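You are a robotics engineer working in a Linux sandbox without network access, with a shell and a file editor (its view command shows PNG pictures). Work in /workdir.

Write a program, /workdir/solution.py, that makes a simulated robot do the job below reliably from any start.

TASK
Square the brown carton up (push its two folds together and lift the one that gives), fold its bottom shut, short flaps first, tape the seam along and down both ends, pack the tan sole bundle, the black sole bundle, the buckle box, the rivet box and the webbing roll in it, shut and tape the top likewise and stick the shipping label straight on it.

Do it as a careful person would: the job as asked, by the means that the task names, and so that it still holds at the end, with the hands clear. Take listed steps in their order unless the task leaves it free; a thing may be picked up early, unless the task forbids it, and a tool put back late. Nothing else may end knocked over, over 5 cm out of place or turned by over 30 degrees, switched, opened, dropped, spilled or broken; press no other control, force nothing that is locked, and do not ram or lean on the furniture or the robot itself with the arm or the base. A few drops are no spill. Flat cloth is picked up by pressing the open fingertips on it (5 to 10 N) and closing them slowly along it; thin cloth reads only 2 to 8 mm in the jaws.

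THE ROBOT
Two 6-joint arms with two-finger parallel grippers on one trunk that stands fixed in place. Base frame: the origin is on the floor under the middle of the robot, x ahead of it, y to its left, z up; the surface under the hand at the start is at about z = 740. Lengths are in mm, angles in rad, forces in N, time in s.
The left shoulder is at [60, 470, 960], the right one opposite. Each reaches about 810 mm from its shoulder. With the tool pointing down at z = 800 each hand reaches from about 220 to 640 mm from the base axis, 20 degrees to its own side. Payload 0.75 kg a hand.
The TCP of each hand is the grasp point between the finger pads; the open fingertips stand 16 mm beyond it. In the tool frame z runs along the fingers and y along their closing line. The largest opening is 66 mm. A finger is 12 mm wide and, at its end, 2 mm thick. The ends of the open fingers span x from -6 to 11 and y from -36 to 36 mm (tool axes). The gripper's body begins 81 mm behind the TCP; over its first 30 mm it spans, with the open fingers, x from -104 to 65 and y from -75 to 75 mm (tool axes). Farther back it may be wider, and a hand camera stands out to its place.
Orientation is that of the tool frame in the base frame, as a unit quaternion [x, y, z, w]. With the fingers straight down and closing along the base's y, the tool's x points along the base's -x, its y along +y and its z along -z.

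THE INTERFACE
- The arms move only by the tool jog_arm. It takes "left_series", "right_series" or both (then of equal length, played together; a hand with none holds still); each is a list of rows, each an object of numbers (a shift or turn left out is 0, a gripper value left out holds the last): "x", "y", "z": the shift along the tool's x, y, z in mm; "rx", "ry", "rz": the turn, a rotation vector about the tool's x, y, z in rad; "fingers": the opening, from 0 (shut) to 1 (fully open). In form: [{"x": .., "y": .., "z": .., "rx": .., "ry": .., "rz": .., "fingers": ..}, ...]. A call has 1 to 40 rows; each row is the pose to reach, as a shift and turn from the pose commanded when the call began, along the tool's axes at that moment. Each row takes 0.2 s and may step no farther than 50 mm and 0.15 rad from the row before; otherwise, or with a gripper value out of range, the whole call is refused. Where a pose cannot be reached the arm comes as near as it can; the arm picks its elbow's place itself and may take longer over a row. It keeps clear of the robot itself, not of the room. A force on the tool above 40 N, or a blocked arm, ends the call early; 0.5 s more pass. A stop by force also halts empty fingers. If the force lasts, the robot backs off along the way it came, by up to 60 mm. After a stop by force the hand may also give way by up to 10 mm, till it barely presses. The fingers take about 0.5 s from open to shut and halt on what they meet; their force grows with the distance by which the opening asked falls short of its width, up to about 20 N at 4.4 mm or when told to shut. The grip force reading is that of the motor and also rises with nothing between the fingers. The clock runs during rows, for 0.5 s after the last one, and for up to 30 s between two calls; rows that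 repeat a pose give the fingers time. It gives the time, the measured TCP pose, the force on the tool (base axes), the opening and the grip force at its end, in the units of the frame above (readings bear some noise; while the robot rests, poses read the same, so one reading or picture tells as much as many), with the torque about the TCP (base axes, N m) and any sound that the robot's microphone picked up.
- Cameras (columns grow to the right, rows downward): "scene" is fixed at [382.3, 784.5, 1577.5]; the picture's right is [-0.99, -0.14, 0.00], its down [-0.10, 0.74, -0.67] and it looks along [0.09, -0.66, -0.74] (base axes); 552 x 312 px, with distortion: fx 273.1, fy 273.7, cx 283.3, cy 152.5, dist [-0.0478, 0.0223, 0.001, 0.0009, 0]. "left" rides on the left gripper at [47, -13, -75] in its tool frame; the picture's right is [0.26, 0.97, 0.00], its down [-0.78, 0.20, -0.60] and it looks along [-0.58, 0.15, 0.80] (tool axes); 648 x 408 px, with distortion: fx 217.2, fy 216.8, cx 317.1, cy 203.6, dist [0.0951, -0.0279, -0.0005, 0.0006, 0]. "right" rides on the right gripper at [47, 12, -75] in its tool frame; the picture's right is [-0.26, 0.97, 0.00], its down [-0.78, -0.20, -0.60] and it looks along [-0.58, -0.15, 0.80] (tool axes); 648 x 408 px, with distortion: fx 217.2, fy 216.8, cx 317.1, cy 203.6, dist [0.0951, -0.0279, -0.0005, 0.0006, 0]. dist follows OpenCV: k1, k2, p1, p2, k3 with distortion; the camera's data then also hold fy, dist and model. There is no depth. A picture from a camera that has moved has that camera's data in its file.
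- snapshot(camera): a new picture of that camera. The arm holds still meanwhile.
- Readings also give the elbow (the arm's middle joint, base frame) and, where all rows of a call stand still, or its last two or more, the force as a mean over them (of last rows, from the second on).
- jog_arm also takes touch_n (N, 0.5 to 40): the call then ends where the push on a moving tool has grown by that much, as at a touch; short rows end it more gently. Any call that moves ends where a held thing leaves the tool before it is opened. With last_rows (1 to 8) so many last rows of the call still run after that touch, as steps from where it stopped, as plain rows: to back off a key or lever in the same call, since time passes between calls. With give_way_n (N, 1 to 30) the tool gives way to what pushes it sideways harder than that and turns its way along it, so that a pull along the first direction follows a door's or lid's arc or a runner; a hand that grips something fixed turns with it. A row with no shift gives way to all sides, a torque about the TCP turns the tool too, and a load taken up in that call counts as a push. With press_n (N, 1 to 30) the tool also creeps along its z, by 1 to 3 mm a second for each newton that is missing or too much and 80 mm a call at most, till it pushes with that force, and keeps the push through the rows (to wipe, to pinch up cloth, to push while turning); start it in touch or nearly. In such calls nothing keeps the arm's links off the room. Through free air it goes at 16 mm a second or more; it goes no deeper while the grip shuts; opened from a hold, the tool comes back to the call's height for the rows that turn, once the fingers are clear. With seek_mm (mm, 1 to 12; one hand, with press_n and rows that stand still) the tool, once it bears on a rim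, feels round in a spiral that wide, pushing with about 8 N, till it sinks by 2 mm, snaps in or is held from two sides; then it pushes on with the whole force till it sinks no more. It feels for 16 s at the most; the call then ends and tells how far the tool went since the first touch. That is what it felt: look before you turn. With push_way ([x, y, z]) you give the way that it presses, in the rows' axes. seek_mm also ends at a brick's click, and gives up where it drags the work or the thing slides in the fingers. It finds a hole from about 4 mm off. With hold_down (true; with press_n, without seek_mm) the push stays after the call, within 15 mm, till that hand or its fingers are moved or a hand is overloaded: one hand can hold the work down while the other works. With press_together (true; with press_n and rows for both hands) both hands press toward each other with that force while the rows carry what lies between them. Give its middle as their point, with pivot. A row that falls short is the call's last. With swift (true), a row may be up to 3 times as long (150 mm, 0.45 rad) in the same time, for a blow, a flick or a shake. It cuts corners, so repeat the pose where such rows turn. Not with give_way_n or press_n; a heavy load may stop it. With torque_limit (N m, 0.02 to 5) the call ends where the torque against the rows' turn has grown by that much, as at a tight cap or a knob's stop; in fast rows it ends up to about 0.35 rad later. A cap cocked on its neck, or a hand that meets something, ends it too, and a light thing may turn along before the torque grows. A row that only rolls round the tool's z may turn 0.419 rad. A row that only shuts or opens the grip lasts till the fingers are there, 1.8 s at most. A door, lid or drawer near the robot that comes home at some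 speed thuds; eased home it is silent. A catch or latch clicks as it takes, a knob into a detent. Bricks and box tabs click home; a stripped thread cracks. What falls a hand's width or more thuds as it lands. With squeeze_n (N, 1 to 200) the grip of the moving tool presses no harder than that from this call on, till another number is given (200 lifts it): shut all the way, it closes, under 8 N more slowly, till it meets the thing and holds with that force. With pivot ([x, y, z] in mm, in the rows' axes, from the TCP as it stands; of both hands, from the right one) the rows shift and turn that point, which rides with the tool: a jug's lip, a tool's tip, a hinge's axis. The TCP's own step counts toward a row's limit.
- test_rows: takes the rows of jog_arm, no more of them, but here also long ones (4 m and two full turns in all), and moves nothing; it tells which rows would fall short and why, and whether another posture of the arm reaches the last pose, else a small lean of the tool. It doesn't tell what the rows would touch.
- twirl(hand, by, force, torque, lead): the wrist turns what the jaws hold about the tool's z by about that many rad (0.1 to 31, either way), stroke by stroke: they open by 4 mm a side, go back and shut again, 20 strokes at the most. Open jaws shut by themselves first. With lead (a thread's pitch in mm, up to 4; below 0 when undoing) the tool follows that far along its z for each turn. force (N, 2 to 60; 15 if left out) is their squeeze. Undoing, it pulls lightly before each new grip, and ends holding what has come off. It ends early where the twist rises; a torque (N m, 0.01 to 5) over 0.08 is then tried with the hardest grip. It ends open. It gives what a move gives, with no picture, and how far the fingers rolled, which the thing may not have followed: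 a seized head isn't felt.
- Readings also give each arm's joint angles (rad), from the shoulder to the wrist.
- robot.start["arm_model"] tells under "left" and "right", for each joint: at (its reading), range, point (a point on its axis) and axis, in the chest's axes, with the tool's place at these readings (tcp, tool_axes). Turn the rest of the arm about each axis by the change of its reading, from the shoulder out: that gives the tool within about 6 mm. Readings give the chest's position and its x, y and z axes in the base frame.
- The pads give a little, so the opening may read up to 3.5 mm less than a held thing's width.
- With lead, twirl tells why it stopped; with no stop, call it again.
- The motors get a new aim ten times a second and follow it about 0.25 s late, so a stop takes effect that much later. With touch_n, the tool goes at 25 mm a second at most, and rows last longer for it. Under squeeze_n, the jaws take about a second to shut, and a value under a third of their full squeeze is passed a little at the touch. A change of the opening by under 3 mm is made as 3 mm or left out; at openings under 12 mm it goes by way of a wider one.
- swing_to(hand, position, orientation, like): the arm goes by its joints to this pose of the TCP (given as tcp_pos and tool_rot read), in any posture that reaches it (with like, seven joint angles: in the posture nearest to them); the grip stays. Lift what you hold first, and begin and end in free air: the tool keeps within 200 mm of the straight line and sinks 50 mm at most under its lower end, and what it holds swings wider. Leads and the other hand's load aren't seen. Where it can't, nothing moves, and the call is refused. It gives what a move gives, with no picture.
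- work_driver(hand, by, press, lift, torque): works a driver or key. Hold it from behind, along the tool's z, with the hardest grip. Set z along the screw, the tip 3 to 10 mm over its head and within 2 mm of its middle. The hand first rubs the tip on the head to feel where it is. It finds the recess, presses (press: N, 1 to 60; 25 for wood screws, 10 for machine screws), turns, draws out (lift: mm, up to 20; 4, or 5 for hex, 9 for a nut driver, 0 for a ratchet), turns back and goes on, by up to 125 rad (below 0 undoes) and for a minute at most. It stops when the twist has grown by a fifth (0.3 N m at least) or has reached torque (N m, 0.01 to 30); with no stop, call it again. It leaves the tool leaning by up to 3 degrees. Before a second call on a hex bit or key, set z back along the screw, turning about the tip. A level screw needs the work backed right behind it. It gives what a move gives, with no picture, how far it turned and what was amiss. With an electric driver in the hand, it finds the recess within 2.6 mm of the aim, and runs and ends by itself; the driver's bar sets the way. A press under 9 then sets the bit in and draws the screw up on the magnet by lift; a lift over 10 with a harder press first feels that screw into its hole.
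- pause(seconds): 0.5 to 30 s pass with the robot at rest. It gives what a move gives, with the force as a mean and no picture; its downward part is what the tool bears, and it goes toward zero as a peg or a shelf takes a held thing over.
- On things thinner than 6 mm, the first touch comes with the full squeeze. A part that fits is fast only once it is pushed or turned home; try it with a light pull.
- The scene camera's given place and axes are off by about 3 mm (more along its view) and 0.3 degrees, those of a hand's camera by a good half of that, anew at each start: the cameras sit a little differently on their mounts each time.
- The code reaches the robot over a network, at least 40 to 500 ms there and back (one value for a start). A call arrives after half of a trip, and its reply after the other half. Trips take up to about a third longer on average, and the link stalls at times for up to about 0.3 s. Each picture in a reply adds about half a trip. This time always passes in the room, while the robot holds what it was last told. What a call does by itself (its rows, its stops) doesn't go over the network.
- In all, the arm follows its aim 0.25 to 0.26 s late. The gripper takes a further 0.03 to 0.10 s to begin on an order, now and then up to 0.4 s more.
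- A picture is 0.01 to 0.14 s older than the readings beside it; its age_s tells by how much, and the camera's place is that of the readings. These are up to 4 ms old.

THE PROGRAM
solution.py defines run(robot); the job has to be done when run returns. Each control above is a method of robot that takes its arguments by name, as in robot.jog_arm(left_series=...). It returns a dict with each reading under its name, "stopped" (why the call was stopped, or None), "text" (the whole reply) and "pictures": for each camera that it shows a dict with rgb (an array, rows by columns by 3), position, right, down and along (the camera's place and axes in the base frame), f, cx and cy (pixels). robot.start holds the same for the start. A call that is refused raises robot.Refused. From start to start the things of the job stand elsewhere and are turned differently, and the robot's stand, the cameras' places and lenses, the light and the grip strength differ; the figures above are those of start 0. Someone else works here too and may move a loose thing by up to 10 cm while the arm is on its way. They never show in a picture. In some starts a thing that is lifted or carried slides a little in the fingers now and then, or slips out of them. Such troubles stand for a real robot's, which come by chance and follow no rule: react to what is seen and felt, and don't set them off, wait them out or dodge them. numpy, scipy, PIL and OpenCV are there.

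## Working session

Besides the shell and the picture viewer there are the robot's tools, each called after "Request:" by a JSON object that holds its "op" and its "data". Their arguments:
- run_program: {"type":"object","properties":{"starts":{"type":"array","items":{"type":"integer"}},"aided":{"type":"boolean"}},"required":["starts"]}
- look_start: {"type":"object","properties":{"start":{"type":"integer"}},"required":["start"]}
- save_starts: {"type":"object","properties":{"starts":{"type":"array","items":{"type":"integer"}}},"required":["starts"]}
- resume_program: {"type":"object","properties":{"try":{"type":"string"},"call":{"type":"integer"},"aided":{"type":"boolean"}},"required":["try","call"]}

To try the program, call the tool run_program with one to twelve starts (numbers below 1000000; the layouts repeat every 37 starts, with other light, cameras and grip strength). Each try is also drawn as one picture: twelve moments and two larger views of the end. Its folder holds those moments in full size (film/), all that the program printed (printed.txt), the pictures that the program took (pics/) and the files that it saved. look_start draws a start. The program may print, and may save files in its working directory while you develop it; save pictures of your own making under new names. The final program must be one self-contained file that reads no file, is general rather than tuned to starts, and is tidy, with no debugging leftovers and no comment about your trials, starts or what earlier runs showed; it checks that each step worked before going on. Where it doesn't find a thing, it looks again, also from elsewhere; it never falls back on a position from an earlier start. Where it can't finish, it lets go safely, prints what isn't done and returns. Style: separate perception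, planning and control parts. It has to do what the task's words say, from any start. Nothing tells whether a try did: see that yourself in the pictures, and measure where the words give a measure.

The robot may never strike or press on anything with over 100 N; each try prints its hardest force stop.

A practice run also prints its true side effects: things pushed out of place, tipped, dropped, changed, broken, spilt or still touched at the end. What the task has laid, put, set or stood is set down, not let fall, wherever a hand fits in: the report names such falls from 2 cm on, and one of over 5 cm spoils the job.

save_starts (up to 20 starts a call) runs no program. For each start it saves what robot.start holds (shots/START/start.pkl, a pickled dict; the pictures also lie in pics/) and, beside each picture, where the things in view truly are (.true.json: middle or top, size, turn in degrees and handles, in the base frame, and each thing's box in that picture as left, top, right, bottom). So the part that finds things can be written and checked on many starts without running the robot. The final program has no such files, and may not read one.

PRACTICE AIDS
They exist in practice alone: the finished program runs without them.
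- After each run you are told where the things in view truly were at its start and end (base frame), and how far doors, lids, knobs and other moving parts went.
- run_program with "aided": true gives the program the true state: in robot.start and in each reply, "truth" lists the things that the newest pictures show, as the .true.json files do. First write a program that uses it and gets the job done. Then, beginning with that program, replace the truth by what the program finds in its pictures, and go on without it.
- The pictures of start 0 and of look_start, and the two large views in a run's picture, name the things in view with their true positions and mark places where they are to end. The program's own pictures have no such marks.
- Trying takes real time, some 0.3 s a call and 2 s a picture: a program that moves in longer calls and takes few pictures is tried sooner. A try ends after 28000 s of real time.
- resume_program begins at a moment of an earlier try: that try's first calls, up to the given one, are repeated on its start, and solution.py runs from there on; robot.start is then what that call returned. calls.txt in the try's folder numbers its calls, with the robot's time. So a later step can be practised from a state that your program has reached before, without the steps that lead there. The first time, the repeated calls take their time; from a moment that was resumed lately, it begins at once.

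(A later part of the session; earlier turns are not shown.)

Request:
{"op": "run_program", "data": {"starts": [157,166,182,183,171,177,179,160], "aided": true}}

```text
start 157: the program ran to its end; ended at 1376 s after 808 calls; force stops 0; side effects: none; picture: runs/084_start157/film.png
truly, at the start (base frame, mm): tan sole bundle middle [438.0, -178.0, 768.0], turned -95.0 degrees; brown carton inside top [455.0, 167.0, 823.0], turned -100.0 degrees; black sole bundle middle [426.0, -267.0, 768.0], turned -95.0 degrees; buckle box middle [592.0, -191.0, 767.0], turned -102.0 degrees; rivet box middle [582.0, -268.0, 765.0], turned -102.0 degrees; webbing roll middle [556.0, -348.0, 761.0], turned -98.0 degrees; shipping label middle [525.0, 510.0, 824.0], turned -90.0 degrees; brown carton left bottom flap middle [418.0, 204.0, 748.0], turned to 0.0 degrees (shut 90.0, open 0.0); brown carton front bottom flap middle [409.0, 174.0, 742.0], turned to 0.0 degrees (shut 90.0, open 0.0); brown carton back bottom flap middle [383.0, 17.0, 751.0], turned to 0.0 degrees (shut 90.0, open 0.0); brown carton left wall middle [504.0, 189.0, 748.0], turned to 2.0 degrees (shut 90.0, open 0.0); brown carton back wall middle [473.0, 2.0, 751.0], turned to 178.0 degrees (shut 90.0, open 0.0); red tape gun middle [454.0, 360.0, 778.0], turned 0.0 degrees; brown carton left top flap middle [591.0, 174.0, 748.0], turned to 0.0 degrees (shut 90.0, open 0.0); brown carton front top flap middle [589.0, 144.0, 742.0], turned to 0.0 degrees (shut 90.0, open 0.0); brown carton back top flap middle [563.0, -14.0, 751.0], turned to 0.0 degrees (shut 90.0, open 0.0)
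truly, at the end (base frame, mm): brown carton middle [447.0, -28.0, 792.0], turned -128.0 degrees; shipping label middle [352.0, 41.0, 845.0], turned -41.0 degrees; red tape gun middle [471.0, 367.0, 778.0], turned 0.0 degrees; tape and label board middle [460.0, 435.0, 744.0], turned -90.0 degrees; sample board middle [492.0, -261.0, 744.0], turned -98.0 degrees; label feeder middle [551.0, 510.0, 786.0], turned -90.0 degrees; brown carton left top flap middle [426.0, 78.0, 839.0], turned to 90.0 degrees (shut 90.0, open 0.0); brown carton back top flap middle [349.0, 47.0, 843.0], turned to 90.2 degrees (shut 90.0, open 0.0); brown carton left wall middle [451.0, 110.0, 792.0], turned to 89.6 degrees (shut 90.0, open 0.0); brown carton back wall middle [317.0, 72.0, 792.0], turned to 90.4 degrees (shut 90.0, open 0.0); brown carton right top flap middle [338.0, -34.0, 839.0], turned to 90.0 degrees (shut 90.0, open 0.0); brown carton right wall middle [313.0, -66.0, 792.0], turned to 89.6 degrees (shut 90.0, open 0.0); brown carton front top flap middle [415.0, -3.0, 843.0], turned to 90.3 degrees (shut 90.0, open 0.0)
truly, parts that move: brown carton left bottom flap turns from 90 (shut) to 0 (open) degrees: 0 at the start, 0 to 139.3 on the way, 89.7 at the end; brown carton front bottom flap turns from 90 (shut) to 0 (open) degrees: 0 at the start, -1 to 90.3 on the way, 90.1 at the end; brown carton back bottom flap turns from 90 (shut) to 0 (open) degrees: 0 at the start, -5.5 to 90.3 on the way, 90 at the end; brown carton left wall turns from 90 (shut) to 0 (open) degrees: 2 at the start, 2 to 135 on the way, 89.6 at the end; brown carton back wall turns from 90 (shut) to 0 (open) degrees: 178 at the start, 45 to 178 on the way, 90.4 at the end; brown carton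 left top flap turns from 90 (shut) to 0 (open) degrees: 0 at the start, 0 to 134.5 on the way, 90 at the end; brown carton front top flap turns from 90 (shut) to 0 (open) degrees: 0 at the start, -76.5 to 90.3 on the way, 90.3 at the end; brown carton back top flap turns from 90 (shut) to 0 (open) degrees: 0 at the start, -79.6 to 90.3 on the way, 90.2 at the end
605 Trouble: the left hand has missed the flap
806 finished

start 166: the program ran to its end; ended at 2229 s after 1036 calls; force stops 0; side effects: none; picture: runs/084_start166/film.png
truly, at the start (base frame, mm): tan sole bundle middle [514.0, -185.0, 768.0], turned -93.0 degrees; brown carton inside top [461.0, 152.0, 823.0], turned -100.0 degrees; black sole bundle middle [504.0, -274.0, 768.0], turned -93.0 degrees; buckle box middle [669.0, -194.0, 767.0], turned -100.0 degrees; rivet box middle [661.0, -272.0, 765.0], turned -100.0 degrees; webbing roll middle [637.0, -353.0, 761.0], turned -96.0 degrees; shipping label middle [625.0, 510.0, 824.0], turned -90.0 degrees; brown carton left bottom flap middle [423.0, 189.0, 748.0], turned to 0.0 degrees (shut 90.0, open 0.0); brown carton front bottom flap middle [415.0, 160.0, 742.0], turned to 0.0 degrees (shut 90.0, open 0.0); brown carton left wall middle [510.0, 175.0, 748.0], turned to 2.0 degrees (shut 90.0, open 0.0); brown carton back bottom flap middle [387.0, 3.0, 751.0], turned to 0.0 degrees (shut 90.0, open 0.0); brown carton back wall middle [477.0, -13.0, 751.0], turned to 178.0 degrees (shut 90.0, open 0.0); brown carton left top flap middle [596.0, 160.0, 748.0], turned to 0.0 degrees (shut 90.0, open 0.0); brown carton front top flap middle [595.0, 129.0, 742.0], turned to 0.0 degrees (shut 90.0, open 0.0); brown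 carton back top flap middle [567.0, -28.0, 751.0], turned to 0.0 degrees (shut 90.0, open 0.0); red tape gun middle [553.0, 361.0, 778.0], turned 0.0 degrees
truly, at the end (base frame, mm): brown carton middle [470.0, -53.0, 792.0], turned -131.0 degrees; shipping label middle [373.0, 23.0, 845.0], turned -44.0 degrees; red tape gun middle [570.0, 367.0, 778.0], turned 2.0 degrees; brown carton right top flap middle [360.0, -53.0, 839.0], turned to 90.0 degrees (shut 90.0, open 0.0); brown carton right wall middle [334.0, -84.0, 792.0], turned to 89.1 degrees (shut 90.0, open 0.0); tape and label board middle [560.0, 435.0, 744.0], turned -90.0 degrees; sample board middle [571.0, -267.0, 744.0], turned -96.0 degrees; brown carton left top flap middle [454.0, 53.0, 839.0], turned to 90.0 degrees (shut 90.0, open 0.0); brown carton back top flap middle [376.0, 26.0, 843.0], turned to 90.2 degrees (shut 90.0, open 0.0); brown carton back wall middle [345.0, 53.0, 792.0], turned to 90.9 degrees (shut 90.0, open 0.0); brown carton front top flap middle [439.0, -26.0, 843.0], turned to 90.3 degrees (shut 90.0, open 0.0); brown carton left wall middle [481.0, 85.0, 792.0], turned to 89.1 degrees (shut 90.0, open 0.0)
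truly, parts that move: brown carton left bottom flap turns from 90 (shut) to 0 (open) degrees: 0 at the start, -1.8 to 134 on the way, 89.7 at the end; brown carton front bottom flap turns from 90 (shut) to 0 (open) degrees: 0 at the start, -10.6 to 90.3 on the way, 90 at the end; brown carton left wall turns from 90 (shut) to 0 (open) degrees: 2 at the start, 2 to 135 on the way, 89.1 at the end; brown carton back bottom flap turns from 90 (shut) to 0 (open) degrees: 0 at the start, -10.4 to 90.3 on the way, 90 at the end; brown carton back wall turns from 90 (shut) to 0 (open) degrees: 178 at the start, 45 to 178 on the way, 90.9 at the end; brown carton left top flap turns from 90 (shut) to 0 (open) degrees: 0 at the start, -0.5 to 134.7 on the way, 90 at the end; brown carton front top flap turns from 90 (shut) to 0 (open) degrees: 0 at the start, -72.4 to 90.3 on the way, 90.3 at the end; brown carton back top flap turns from 90 (shut) to 0 (open) degrees: 0 at the start, -81.7 to 90.3 on the way, 90.2 at the end
166 Trouble: the right short flap has sprung back
395 Trouble: the roller does not get over the edge
882 Trouble: the roller does not get over the edge
1034 finished

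start 182: the program ran to its end; ended at 1107 s after 571 calls; force stops 0; side effects: none; picture: runs/084_start182/film.png
truly, at the start (base frame, mm): tan sole bundle middle [387.0, -279.0, 768.0], turned -87.0 degrees; brown carton inside top [384.0, 48.0, 823.0], turned -91.0 degrees; black sole bundle middle [386.0, -369.0, 768.0], turned -87.0 degrees; buckle box middle [542.0, -272.0, 767.0], turned -94.0 degrees; rivet box middle [541.0, -350.0, 765.0], turned -94.0 degrees; webbing roll middle [526.0, -433.0, 761.0], turned -90.0 degrees; shipping label middle [493.0, 405.0, 824.0], turned -92.0 degrees; brown carton left bottom flap middle [342.0, 79.0, 748.0], turned to 0.0 degrees (shut 90.0, open 0.0); brown carton front bottom flap middle [337.0, 49.0, 742.0], turned to 0.0 degrees (shut 90.0, open 0.0); brown carton left wall middle [429.0, 78.0, 748.0], turned to 2.0 degrees (shut 90.0, open 0.0); brown carton left top flap middle [516.0, 76.0, 748.0], turned to 0.0 degrees (shut 90.0, open 0.0); brown carton back bottom flap middle [334.0, -111.0, 751.0], turned to 0.0 degrees (shut 90.0, open 0.0); brown carton front top flap middle [520.0, 46.0, 742.0], turned to 0.0 degrees (shut 90.0, open 0.0); brown carton back wall middle [426.0, -112.0, 751.0], turned to 178.0 degrees (shut 90.0, open 0.0); red tape gun middle [417.0, 257.0, 778.0], turned -2.0 degrees; brown carton right bottom flap middle [338.0, -141.0, 745.0], turned to -0.0 degrees (shut 90.0, open 0.0)
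truly, at the end (base frame, mm): brown carton middle [460.0, -45.0, 792.0], turned -90.0 degrees; tan sole bundle middle [378.0, 10.0, 766.0], turned -91.0 degrees; black sole bundle middle [386.0, -369.0, 768.0], turned -87.0 degrees; buckle box middle [542.0, -272.0, 767.0], turned -94.0 degrees; rivet box middle [541.0, -350.0, 765.0], turned -94.0 degrees; webbing roll middle [526.0, -433.0, 761.0], turned -90.0 degrees; brown carton right top flap middle [379.0, -158.0, 880.0], turned to 0.2 degrees (shut 90.0, open 0.0); red tape gun middle [429.0, 265.0, 778.0], turned 1.0 degrees; tape and label board middle [426.0, 331.0, 744.0], turned -92.0 degrees; label feeder middle [519.0, 404.0, 786.0], turned -92.0 degrees; sample board middle [451.0, -355.0, 744.0], turned -90.0 degrees; brown carton right wall middle [379.0, -158.0, 792.0], turned to 89.5 degrees (shut 90.0, open 0.0); brown carton left top flap middle [378.0, 66.0, 880.0], turned to 0.0 degrees (shut 90.0, open 0.0); brown carton back top flap middle [268.0, -47.0, 872.0], turned to -44.0 degrees (shut 90.0, open 0.0); brown carton front top flap middle [487.0, -45.0, 874.0], turned to -41.5 degrees (shut 90.0, open 0.0); brown carton left wall middle [378.0, 66.0, 792.0], turned to 89.5 degrees (shut 90.0, open 0.0)
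truly, parts that move: brown carton left bottom flap turns from 90 (shut) to 0 (open) degrees: 0 at the start, 0 to 138.6 on the way, 89.9 at the end; brown carton front bottom flap turns from 90 (shut) to 0 (open) degrees: 0 at the start, -0.2 to 90.3 on the way, 90.2 at the end; brown carton left wall turns from 90 (shut) to 0 (open) degrees: 2 at the start, 2 to 135 on the way, 89.5 at the end; brown carton left top flap turns from 90 (shut) to 0 (open) degrees: 0 at the start, 0 to 0 on the way, 0 at the end; brown carton back bottom flap turns from 90 (shut) to 0 (open) degrees: 0 at the start, -5.3 to 90.3 on the way, 90.2 at the end; brown carton front top flap turns from 90 (shut) to 0 (open) degrees: 0 at the start, -75.4 to 1.1 on the way, -41.5 at the end; brown carton back wall turns from 90 (shut) to 0 (open) degrees: 178 at the start, 45 to 178 on the way, 90.5 at the end; brown carton right bottom flap turns from 90 (shut) to 0 (open) degrees: -0 at the start, -0.1 to 141.7 on the way, 89.9 at the end
447 Trouble: the black sole bundle does not stay where it was seen
486 Trouble: the black sole bundle does not stay where it was seen
525 Trouble: the black sole bundle does not stay where it was seen
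564 Trouble: the black sole bundle does not stay where it was seen
569 GAVE UP packing the black sole bundle

start 183: the program ran to its end; ended at 1587 s after 1056 calls; force stops 0; side effects: none; picture: runs/084_start183/film.png
truly, at the start (base frame, mm): tan sole bundle middle [405.0, -327.0, 768.0], turned -85.0 degrees; brown carton inside top [443.0, 19.0, 823.0], turned -96.0 degrees; black sole bundle middle [408.0, -417.0, 768.0], turned -85.0 degrees; buckle box middle [560.0, -315.0, 767.0], turned -92.0 degrees; rivet box middle [562.0, -393.0, 765.0], turned -92.0 degrees; webbing roll middle [549.0, -476.0, 761.0], turned -88.0 degrees; shipping label middle [525.0, 360.0, 824.0], turned -90.0 degrees; brown carton left bottom flap middle [403.0, 53.0, 748.0], turned to 0.0 degrees (shut 90.0, open 0.0); brown carton front bottom flap middle [396.0, 24.0, 742.0], turned to 0.0 degrees (shut 90.0, open 0.0); brown carton left wall middle [490.0, 44.0, 748.0], turned to 2.0 degrees (shut 90.0, open 0.0); red tape gun middle [453.0, 211.0, 778.0], turned 0.0 degrees; brown carton back bottom flap middle [379.0, -135.0, 751.0], turned to 0.0 degrees (shut 90.0, open 0.0); brown carton back wall middle [469.0, -145.0, 751.0], turned to 178.0 degrees (shut 90.0, open 0.0); brown carton left top flap middle [577.0, 34.0, 748.0], turned to 0.0 degrees (shut 90.0, open 0.0); tape and label board middle [460.0, 285.0, 744.0], turned -90.0 degrees; brown carton front top flap middle [578.0, 4.0, 742.0], turned to 0.0 degrees (shut 90.0, open 0.0)
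truly, at the end (base frame, mm): brown carton middle [446.0, -97.0, 792.0], turned -137.0 degrees; tan sole bundle middle [443.0, 12.0, 767.0], turned -129.0 degrees; shipping label middle [525.0, 360.0, 824.0], turned -90.0 degrees; sample board middle [472.0, -400.0, 744.0], turned -88.0 degrees; label feeder middle [551.0, 360.0, 786.0], turned -90.0 degrees; tape and label board middle [460.0, 285.0, 744.0], turned -90.0 degrees; red tape gun middle [457.0, 207.0, 778.0], turned 0.0 degrees; brown carton right top flap middle [338.0, -87.0, 842.0], turned to 85.9 degrees (shut 90.0, open 0.0); brown carton front top flap middle [429.0, -79.0, 875.0], turned to 38.0 degrees (shut 90.0, open 0.0); brown carton right wall middle [309.0, -115.0, 793.0], turned to 89.8 degrees (shut 90.0, open 0.0); brown carton back top flap middle [339.0, 17.0, 884.0], turned to 9.4 degrees (shut 90.0, open 0.0); brown carton left top flap middle [442.0, 11.0, 842.0], turned to 86.1 degrees (shut 90.0, open 0.0); brown carton back wall middle [334.0, 22.0, 793.0], turned to 90.2 degrees (shut 90.0, open 0.0)
truly, parts that move: brown carton left bottom flap turns from 90 (shut) to 0 (open) degrees: 0 at the start, 0 to 133 on the way, 89.7 at the end; brown carton front bottom flap turns from 90 (shut) to 0 (open) degrees: 0 at the start, -1 to 90.3 on the way, 89.8 at the end; brown carton left wall turns from 90 (shut) to 0 (open) degrees: 2 at the start, 2 to 135 on the way, 89.8 at the end; brown carton back bottom flap turns from 90 (shut) to 0 (open) degrees: 0 at the start, -6.2 to 90.3 on the way, 89.8 at the end; brown carton back wall turns from 90 (shut) to 0 (open) degrees: 178 at the start, 45 to 178 on the way, 90.2 at the end; brown carton left top flap turns from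 90 (shut) to 0 (open) degrees: 0 at the start, 0 to 134.3 on the way, 86.1 at the end; brown carton front top flap turns from 90 (shut) to 0 (open) degrees: 0 at the start, -70.4 to 68.9 on the way, 38 at the end; brown carton back top flap turns from 90 (shut) to 0 (open) degrees: 0 at the start, -73.7 to 40.8 on the way, 9.4 at the end
434 Trouble: the black sole bundle does not stay where it was seen
473 Trouble: the black sole bundle does not stay where it was seen
512 Trouble: the black sole bundle does not stay where it was seen
785 Trouble: the long flaps do not stay folded
873 Trouble: the long flaps do not stay folded
959 Trouble: the long flaps do not stay folded
1049 Trouble: the long flaps do not stay folded
1054 GAVE UP shutting the top

start 171: the program ran to its end; ended at 1405 s after 911 calls; force stops 0; side effects: none; picture: runs/084_start171/film.png
truly, at the start (base frame, mm): tan sole bundle middle [405.0, -199.0, 768.0], turned -87.0 degrees; brown carton inside top [422.0, 157.0, 823.0], turned -85.0 degrees; black sole bundle middle [405.0, -289.0, 768.0], turned -87.0 degrees; buckle box middle [560.0, -191.0, 767.0], turned -94.0 degrees; rivet box middle [560.0, -269.0, 765.0], turned -94.0 degrees; webbing roll middle [545.0, -352.0, 761.0], turned -90.0 degrees; shipping label middle [525.0, 510.0, 824.0], turned -90.0 degrees; brown carton left bottom flap middle [377.0, 184.0, 748.0], turned to 0.0 degrees (shut 90.0, open 0.0); brown carton front bottom flap middle [376.0, 154.0, 742.0], turned to 0.0 degrees (shut 90.0, open 0.0); brown carton left wall middle [465.0, 191.0, 748.0], turned to 2.0 degrees (shut 90.0, open 0.0); brown carton back bottom flap middle [388.0, -6.0, 751.0], turned to 0.0 degrees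 (shut 90.0, open 0.0); red tape gun middle [454.0, 360.0, 778.0], turned 0.0 degrees; brown carton back wall middle [479.0, 1.0, 751.0], turned to 178.0 degrees (shut 90.0, open 0.0); brown carton left top flap middle [552.0, 198.0, 748.0], turned to 0.0 degrees (shut 90.0, open 0.0); brown carton front top flap middle [558.0, 168.0, 742.0], turned to 0.0 degrees (shut 90.0, open 0.0)
truly, at the end (base frame, mm): brown carton middle [448.0, -69.0, 792.0], turned -134.0 degrees; tan sole bundle middle [428.0, 32.0, 767.0], turned 53.0 degrees; webbing roll middle [403.0, -27.0, 792.0], turned -138.0 degrees; shipping label middle [525.0, 510.0, 824.0], turned -90.0 degrees; red tape gun middle [460.0, 362.0, 778.0], turned 0.0 degrees; tape and label board middle [460.0, 435.0, 744.0], turned -90.0 degrees; sample board middle [470.0, -274.0, 744.0], turned -90.0 degrees; label feeder middle [551.0, 510.0, 786.0], turned -90.0 degrees; brown carton back top flap middle [334.0, 41.0, 884.0], turned to 6.6 degrees (shut 90.0, open 0.0); brown carton right top flap middle [340.0, -63.0, 842.0], turned to 85.9 degrees (shut 90.0, open 0.0); brown carton front top flap middle [430.0, -52.0, 875.0], turned to 37.5 degrees (shut 90.0, open 0.0); brown carton right wall middle [311.0, -92.0, 793.0], turned to 89.9 degrees (shut 90.0, open 0.0); brown carton left top flap middle [439.0, 39.0, 842.0], turned to 85.9 degrees (shut 90.0, open 0.0); brown carton back wall middle [330.0, 45.0, 793.0], turned to 90.1 degrees (shut 90.0, open 0.0); brown carton left wall middle [467.0, 69.0, 793.0], turned to 89.9 degrees (shut 90.0, open 0.0)
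truly, parts that move: brown carton left bottom flap turns from 90 (shut) to 0 (open) degrees: 0 at the start, -0.1 to 138.6 on the way, 89.8 at the end; brown carton front bottom flap turns from 90 (shut) to 0 (open) degrees: 0 at the start, -1.4 to 90.3 on the way, 89.8 at the end; brown carton left wall turns from 90 (shut) to 0 (open) degrees: 2 at the start, 2 to 135 on the way, 89.9 at the end; brown carton back bottom flap turns from 90 (shut) to 0 (open) degrees: 0 at the start, -5.9 to 90.3 on the way, 89.8 at the end; brown carton back wall turns from 90 (shut) to 0 (open) degrees: 178 at the start, 45 to 178 on the way, 90.1 at the end; brown carton left top flap turns from 90 (shut) to 0 (open) degrees: 0 at the start, 0 to 136.1 on the way, 85.9 at the end; brown carton front top flap turns from 90 (shut) to 0 (open) degrees: 0 at the start, -73.5 to 69.9 on the way, 37.5 at the end; brown carton right bottom flap turns from 90 (shut) to 0 (open) degrees: -0 at the start, -0 to 137.3 on the way, 89.7 at the end
645 Trouble: the long flaps do not stay folded
733 Trouble: the long flaps do not stay folded
817 Trouble: the long flaps do not stay folded
904 Trouble: the long flaps do not stay folded
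909 GAVE UP shutting the top

start 177: the program ran to its end; ended at 1027 s after 532 calls; force stops 0; side effects: none; picture: runs/084_start177/film.png
truly, at the start (base frame, mm): tan sole bundle middle [419.0, -218.0, 768.0], turned -86.0 degrees; brown carton inside top [341.0, 111.0, 823.0], turned -89.0 degrees; black sole bundle middle [420.0, -308.0, 768.0], turned -86.0 degrees; buckle box middle [574.0, -208.0, 767.0], turned -93.0 degrees; rivet box middle [575.0, -286.0, 765.0], turned -93.0 degrees; webbing roll middle [561.0, -369.0, 761.0], turned -89.0 degrees; shipping label middle [525.0, 460.0, 824.0], turned -90.0 degrees; brown carton left bottom flap middle [298.0, 140.0, 748.0], turned to 0.0 degrees (shut 90.0, open 0.0); brown carton left wall middle [386.0, 142.0, 748.0], turned to 2.0 degrees (shut 90.0, open 0.0); brown carton front bottom flap middle [295.0, 110.0, 742.0], turned to 0.0 degrees (shut 90.0, open 0.0); brown carton left top flap middle [473.0, 143.0, 748.0], turned to 0.0 degrees (shut 90.0, open 0.0); brown carton front top flap middle [477.0, 113.0, 742.0], turned to 0.0 degrees (shut 90.0, open 0.0); red tape gun middle [454.0, 310.0, 778.0], turned 0.0 degrees; brown carton back bottom flap middle [297.0, -50.0, 751.0], turned to 0.0 degrees (shut 90.0, open 0.0); brown carton back wall middle [388.0, -48.0, 751.0], turned to 178.0 degrees (shut 90.0, open 0.0); brown carton back top flap middle [479.0, -47.0, 751.0], turned to 0.0 degrees (shut 90.0, open 0.0)
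truly, at the end (base frame, mm): brown carton middle [468.0, -24.0, 792.0], turned -85.0 degrees; tan sole bundle middle [382.0, 30.0, 767.0], turned -86.0 degrees; black sole bundle middle [420.0, -308.0, 768.0], turned -86.0 degrees; buckle box middle [574.0, -208.0, 767.0], turned -93.0 degrees; rivet box middle [575.0, -286.0, 765.0], turned -93.0 degrees; webbing roll middle [561.0, -369.0, 761.0], turned -89.0 degrees; shipping label middle [525.0, 460.0, 824.0], turned -90.0 degrees; brown carton right top flap middle [397.0, -142.0, 880.0], turned to 0.5 degrees (shut 90.0, open 0.0); red tape gun middle [458.0, 314.0, 778.0], turned 3.0 degrees; tape and label board middle [460.0, 385.0, 744.0], turned -90.0 degrees; brown carton left top flap middle [377.0, 80.0, 880.0], turned to 0.0 degrees (shut 90.0, open 0.0); label feeder middle [551.0, 460.0, 786.0], turned -90.0 degrees; sample board middle [485.0, -292.0, 744.0], turned -89.0 degrees; brown carton right wall middle [396.0, -142.0, 792.0], turned to 90.1 degrees (shut 90.0, open 0.0); brown carton back top flap middle [278.0, -40.0, 873.0], turned to -42.1 degrees (shut 90.0, open 0.0); brown carton left wall middle [377.0, 80.0, 792.0], turned to 90.1 degrees (shut 90.0, open 0.0)
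truly, parts that move: brown carton left bottom flap turns from 90 (shut) to 0 (open) degrees: 0 at the start, 0 to 133.9 on the way, 89.9 at the end; brown carton left wall turns from 90 (shut) to 0 (open) degrees: 2 at the start, 2 to 135 on the way, 90.1 at the end; brown carton front bottom flap turns from 90 (shut) to 0 (open) degrees: 0 at the start, -2.8 to 90.3 on the way, 90.2 at the end; brown carton left top flap turns from 90 (shut) to 0 (open) degrees: 0 at the start, 0 to 0 on the way, 0 at the end; brown carton front top flap turns from 90 (shut) to 0 (open) degrees: 0 at the start, -78.1 to 1.1 on the way, -43.1 at the end; brown carton back bottom flap turns from 90 (shut) to 0 (open) degrees: 0 at the start, -6.4 to 90.3 on the way, 90.2 at the end; brown carton back wall turns from 90 (shut) to 0 (open) degrees: 178 at the start, 45 to 178 on the way, 89.9 at the end; brown carton back top flap turns from 90 (shut) to 0 (open) degrees: 0 at the start, -76.7 to 3.5 on the way, -42.1 at the end
408 Trouble: the black sole bundle does not stay where it was seen
447 Trouble: the black sole bundle does not stay where it was seen
486 Trouble: the black sole bundle does not stay where it was seen
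525 Trouble: the black sole bundle does not stay where it was seen
530 GAVE UP packing the black sole bundle

start 179: the program ran to its end; ended at 1617 s after 1034 calls; force stops 0; side effects: none; picture: runs/084_start179/film.png
truly, at the start (base frame, mm): brown carton middle [366.0, -30.0, 742.0], turned -89.0 degrees; tan sole bundle middle [357.0, -346.0, 768.0], turned -87.0 degrees; brown carton inside top [322.0, -31.0, 823.0], turned -89.0 degrees; black sole bundle middle [357.0, -436.0, 768.0], turned -87.0 degrees; buckle box middle [512.0, -339.0, 767.0], turned -94.0 degrees; rivet box middle [512.0, -417.0, 765.0], turned -94.0 degrees; webbing roll middle [497.0, -500.0, 761.0], turned -90.0 degrees; shipping label middle [486.0, 360.0, 824.0], turned -88.0 degrees; brown carton left wall middle [366.0, 0.0, 748.0], turned to 2.0 degrees (shut 90.0, open 0.0); brown carton left bottom flap middle [278.0, -2.0, 748.0], turned to 0.0 degrees (shut 90.0, open 0.0); brown carton left top flap middle [453.0, 1.0, 748.0], turned to 0.0 degrees (shut 90.0, open 0.0); brown carton front bottom flap middle [275.0, -32.0, 742.0], turned to 0.0 degrees (shut 90.0, open 0.0); brown carton front top flap middle [458.0, -29.0, 742.0], turned to 0.0 degrees (shut 90.0, open 0.0); red tape gun middle [419.0, 209.0, 778.0], turned 2.0 degrees; brown carton back wall middle [369.0, -190.0, 751.0], turned to 178.0 degrees (shut 90.0, open 0.0); brown carton back bottom flap middle [278.0, -192.0, 751.0], turned to 0.0 degrees (shut 90.0, open 0.0)
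truly, at the end (base frame, mm): brown carton middle [442.0, -101.0, 792.0], turned -136.0 degrees; tan sole bundle middle [426.0, 1.0, 767.0], turned 43.0 degrees; shipping label middle [487.0, 360.0, 824.0], turned -88.0 degrees; sample board middle [422.0, -422.0, 744.0], turned -90.0 degrees; label feeder middle [513.0, 361.0, 786.0], turned -88.0 degrees; tape and label board middle [424.0, 284.0, 744.0], turned -88.0 degrees; red tape gun middle [405.0, 203.0, 778.0], turned -7.0 degrees; brown carton right top flap middle [334.0, -93.0, 843.0], turned to 85.3 degrees (shut 90.0, open 0.0); brown carton front top flap middle [426.0, -85.0, 877.0], turned to 34.7 degrees (shut 90.0, open 0.0); brown carton right wall middle [305.0, -121.0, 793.0], turned to 89.7 degrees (shut 90.0, open 0.0); brown carton back top flap middle [330.0, 12.0, 884.0], turned to 6.5 degrees (shut 90.0, open 0.0); brown carton left top flap middle [436.0, 7.0, 842.0], turned to 85.8 degrees (shut 90.0, open 0.0)
truly, parts that move: brown carton left wall turns from 90 (shut) to 0 (open) degrees: 2 at the start, 2 to 135 on the way, 89.7 at the end; brown carton left bottom flap turns from 90 (shut) to 0 (open) degrees: 0 at the start, -1 to 131.2 on the way, 89.8 at the end; brown carton left top flap turns from 90 (shut) to 0 (open) degrees: 0 at the start, 0 to 136.3 on the way, 85.8 at the end; brown carton front bottom flap turns from 90 (shut) to 0 (open) degrees: 0 at the start, -1.4 to 90.3 on the way, 89.8 at the end; brown carton front top flap turns from 90 (shut) to 0 (open) degrees: 0 at the start, -78.6 to 68.5 on the way, 34.7 at the end; brown carton back wall turns from 90 (shut) to 0 (open) degrees: 178 at the start, 45 to 178 on the way, 90.3 at the end; brown carton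 back bottom flap turns from 90 (shut) to 0 (open) degrees: 0 at the start, -5.2 to 90.3 on the way, 89.8 at the end; brown carton right bottom flap turns from 90 (shut) to 0 (open) degrees: -0 at the start, -0.1 to 140.9 on the way, 89.7 at the end
762 Trouble: the long flaps do not stay folded
850 Trouble: the long flaps do not stay folded
939 Trouble: the long flaps do not stay folded
1027 Trouble: the long flaps do not stay folded
1032 GAVE UP shutting the top

start 160: the program ran to its end; ended at 1431 s after 899 calls; force stops 0; side effects: none; picture: runs/084_start160/film.png
truly, at the start (base frame, mm): tan sole bundle middle [370.0, -340.0, 768.0], turned -66.0 degrees; brown carton inside top [363.0, 58.0, 823.0], turned -92.0 degrees; black sole bundle middle [403.0, -425.0, 768.0], turned -66.0 degrees; buckle box middle [512.0, -278.0, 767.0], turned -73.0 degrees; rivet box middle [540.0, -351.0, 765.0], turned -73.0 degrees; webbing roll middle [556.0, -434.0, 761.0], turned -69.0 degrees; shipping label middle [493.0, 410.0, 824.0], turned -88.0 degrees; sample board middle [458.0, -388.0, 744.0], turned -69.0 degrees; brown carton left bottom flap middle [321.0, 90.0, 748.0], turned to 0.0 degrees (shut 90.0, open 0.0); brown carton left wall middle [409.0, 87.0, 748.0], turned to 2.0 degrees (shut 90.0, open 0.0); brown carton front bottom flap middle [316.0, 60.0, 742.0], turned to 0.0 degrees (shut 90.0, open 0.0); brown carton left top flap middle [496.0, 84.0, 748.0], turned to 0.0 degrees (shut 90.0, open 0.0); brown carton front top flap middle [499.0, 54.0, 742.0], turned to 0.0 degrees (shut 90.0, open 0.0); brown carton back bottom flap middle [311.0, -100.0, 751.0], turned to 0.0 degrees (shut 90.0, open 0.0); brown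 carton right top flap middle [488.0, -136.0, 745.0], turned to -0.0 degrees (shut 90.0, open 0.0); brown carton back wall middle [402.0, -103.0, 751.0], turned to 178.0 degrees (shut 90.0, open 0.0)
truly, at the end (base frame, mm): brown carton middle [450.0, -74.0, 792.0], turned -134.0 degrees; tan sole bundle middle [436.0, 33.0, 767.0], turned -114.0 degrees; shipping label middle [493.0, 410.0, 824.0], turned -88.0 degrees; red tape gun middle [428.0, 258.0, 778.0], turned 2.0 degrees; tape and label board middle [430.0, 333.0, 744.0], turned -88.0 degrees; label feeder middle [519.0, 411.0, 786.0], turned -88.0 degrees; sample board middle [458.0, -388.0, 744.0], turned -69.0 degrees; brown carton right top flap middle [342.0, -68.0, 843.0], turned to 85.6 degrees (shut 90.0, open 0.0); brown carton front top flap middle [433.0, -57.0, 876.0], turned to 36.4 degrees (shut 90.0, open 0.0); brown carton back top flap middle [337.0, 36.0, 884.0], turned to 8.4 degrees (shut 90.0, open 0.0); brown carton right wall middle [313.0, -97.0, 793.0], turned to 89.8 degrees (shut 90.0, open 0.0); brown carton left top flap middle [441.0, 34.0, 842.0], turned to 85.9 degrees (shut 90.0, open 0.0); brown carton back wall middle [332.0, 40.0, 793.0], turned to 90.2 degrees (shut 90.0, open 0.0); brown carton left wall middle [469.0, 64.0, 793.0], turned to 89.8 degrees (shut 90.0, open 0.0)
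truly, parts that move: brown carton left bottom flap turns from 90 (shut) to 0 (open) degrees: 0 at the start, -0.3 to 138.5 on the way, 89.7 at the end; brown carton left wall turns from 90 (shut) to 0 (open) degrees: 2 at the start, 2 to 135 on the way, 89.8 at the end; brown carton front bottom flap turns from 90 (shut) to 0 (open) degrees: 0 at the start, -1.7 to 90.3 on the way, 89.9 at the end; brown carton left top flap turns from 90 (shut) to 0 (open) degrees: 0 at the start, 0 to 135.5 on the way, 85.9 at the end; brown carton front top flap turns from 90 (shut) to 0 (open) degrees: 0 at the start, -76.4 to 69.5 on the way, 36.4 at the end; brown carton back bottom flap turns from 90 (shut) to 0 (open) degrees: 0 at the start, -5.8 to 90.3 on the way, 89.8 at the end; brown carton right top flap turns from 90 (shut) to 0 (open) degrees: -0 at the start, -0.1 to 136.7 on the way, 85.6 at the end; brown carton back wall turns from 90 (shut) to 0 (open) degrees: 178 at the start, 45 to 178 on the way, 90.2 at the end
627 Trouble: the long flaps do not stay folded
713 Trouble: the long flaps do not stay folded
804 Trouble: the long flaps do not stay folded
892 Trouble: the long flaps do not stay folded
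897 GAVE UP shutting the top
```

```bash
cd /workdir; ls; ls -d 084* runs/084* 2>/dev/null; cat lg2.sh; cat b.sh; cat exp.py
```

```text
K.py
an1.py
an2.py
an3.py
an4.py
b.sh
cal1.py
cal2.py
cal3.py
colors.py
design.py
e1.py
ed.py
exp.py
jl.py
lay.py
layouts.pkl
lg.py
lg2.sh
lib0.py
mklay.py
mock.py
mockall.sh
mont.py
pics
plot.py
rb.sh
runs
shots
solution.py
src
src_ctx3
start0
t1.py
t10.py
t11.py
t12.py
t13.py
t14.py
t15.py
t16.py
t17.py
t18.py
t19.py
t2.py
t20.py
t21.py
t22.py
t23.py
t24.py
t25.py
t26.py
t27.py
t28.py
t3.py
t4.py
t5.py
t6.py
t7.py
t8.py
t9.py
tlib.py
tr.py
truecal.pkl
truthutil.py
v
vlib.py
runs/084_start157
runs/084_start160
runs/084_start166
runs/084_start171
runs/084_start177
runs/084_start179
runs/084_start182
runs/084_start183
#!/bin/bash
# lg2.sh RUN from to [grep -v pattern]
awk -v a=$2 -v b=$3 '$1>=a && $1<=b' runs/$1/log.txt | sed 's/  */ /g' | cut -d' ' -f2,5- | grep -v "${4:-zzzz}" | cut -c1-${W:-210}
#!/bin/bash
# build dev solution: parts + dev + stdin
cd /workdir; cat > exp.py; cat src/kin.py $(ls src/percept.py src/plan.py 2>/dev/null) src/control.py $(ls src/job.py 2>/dev/null) src/dev.py exp.py > solution.py
AID=False
```

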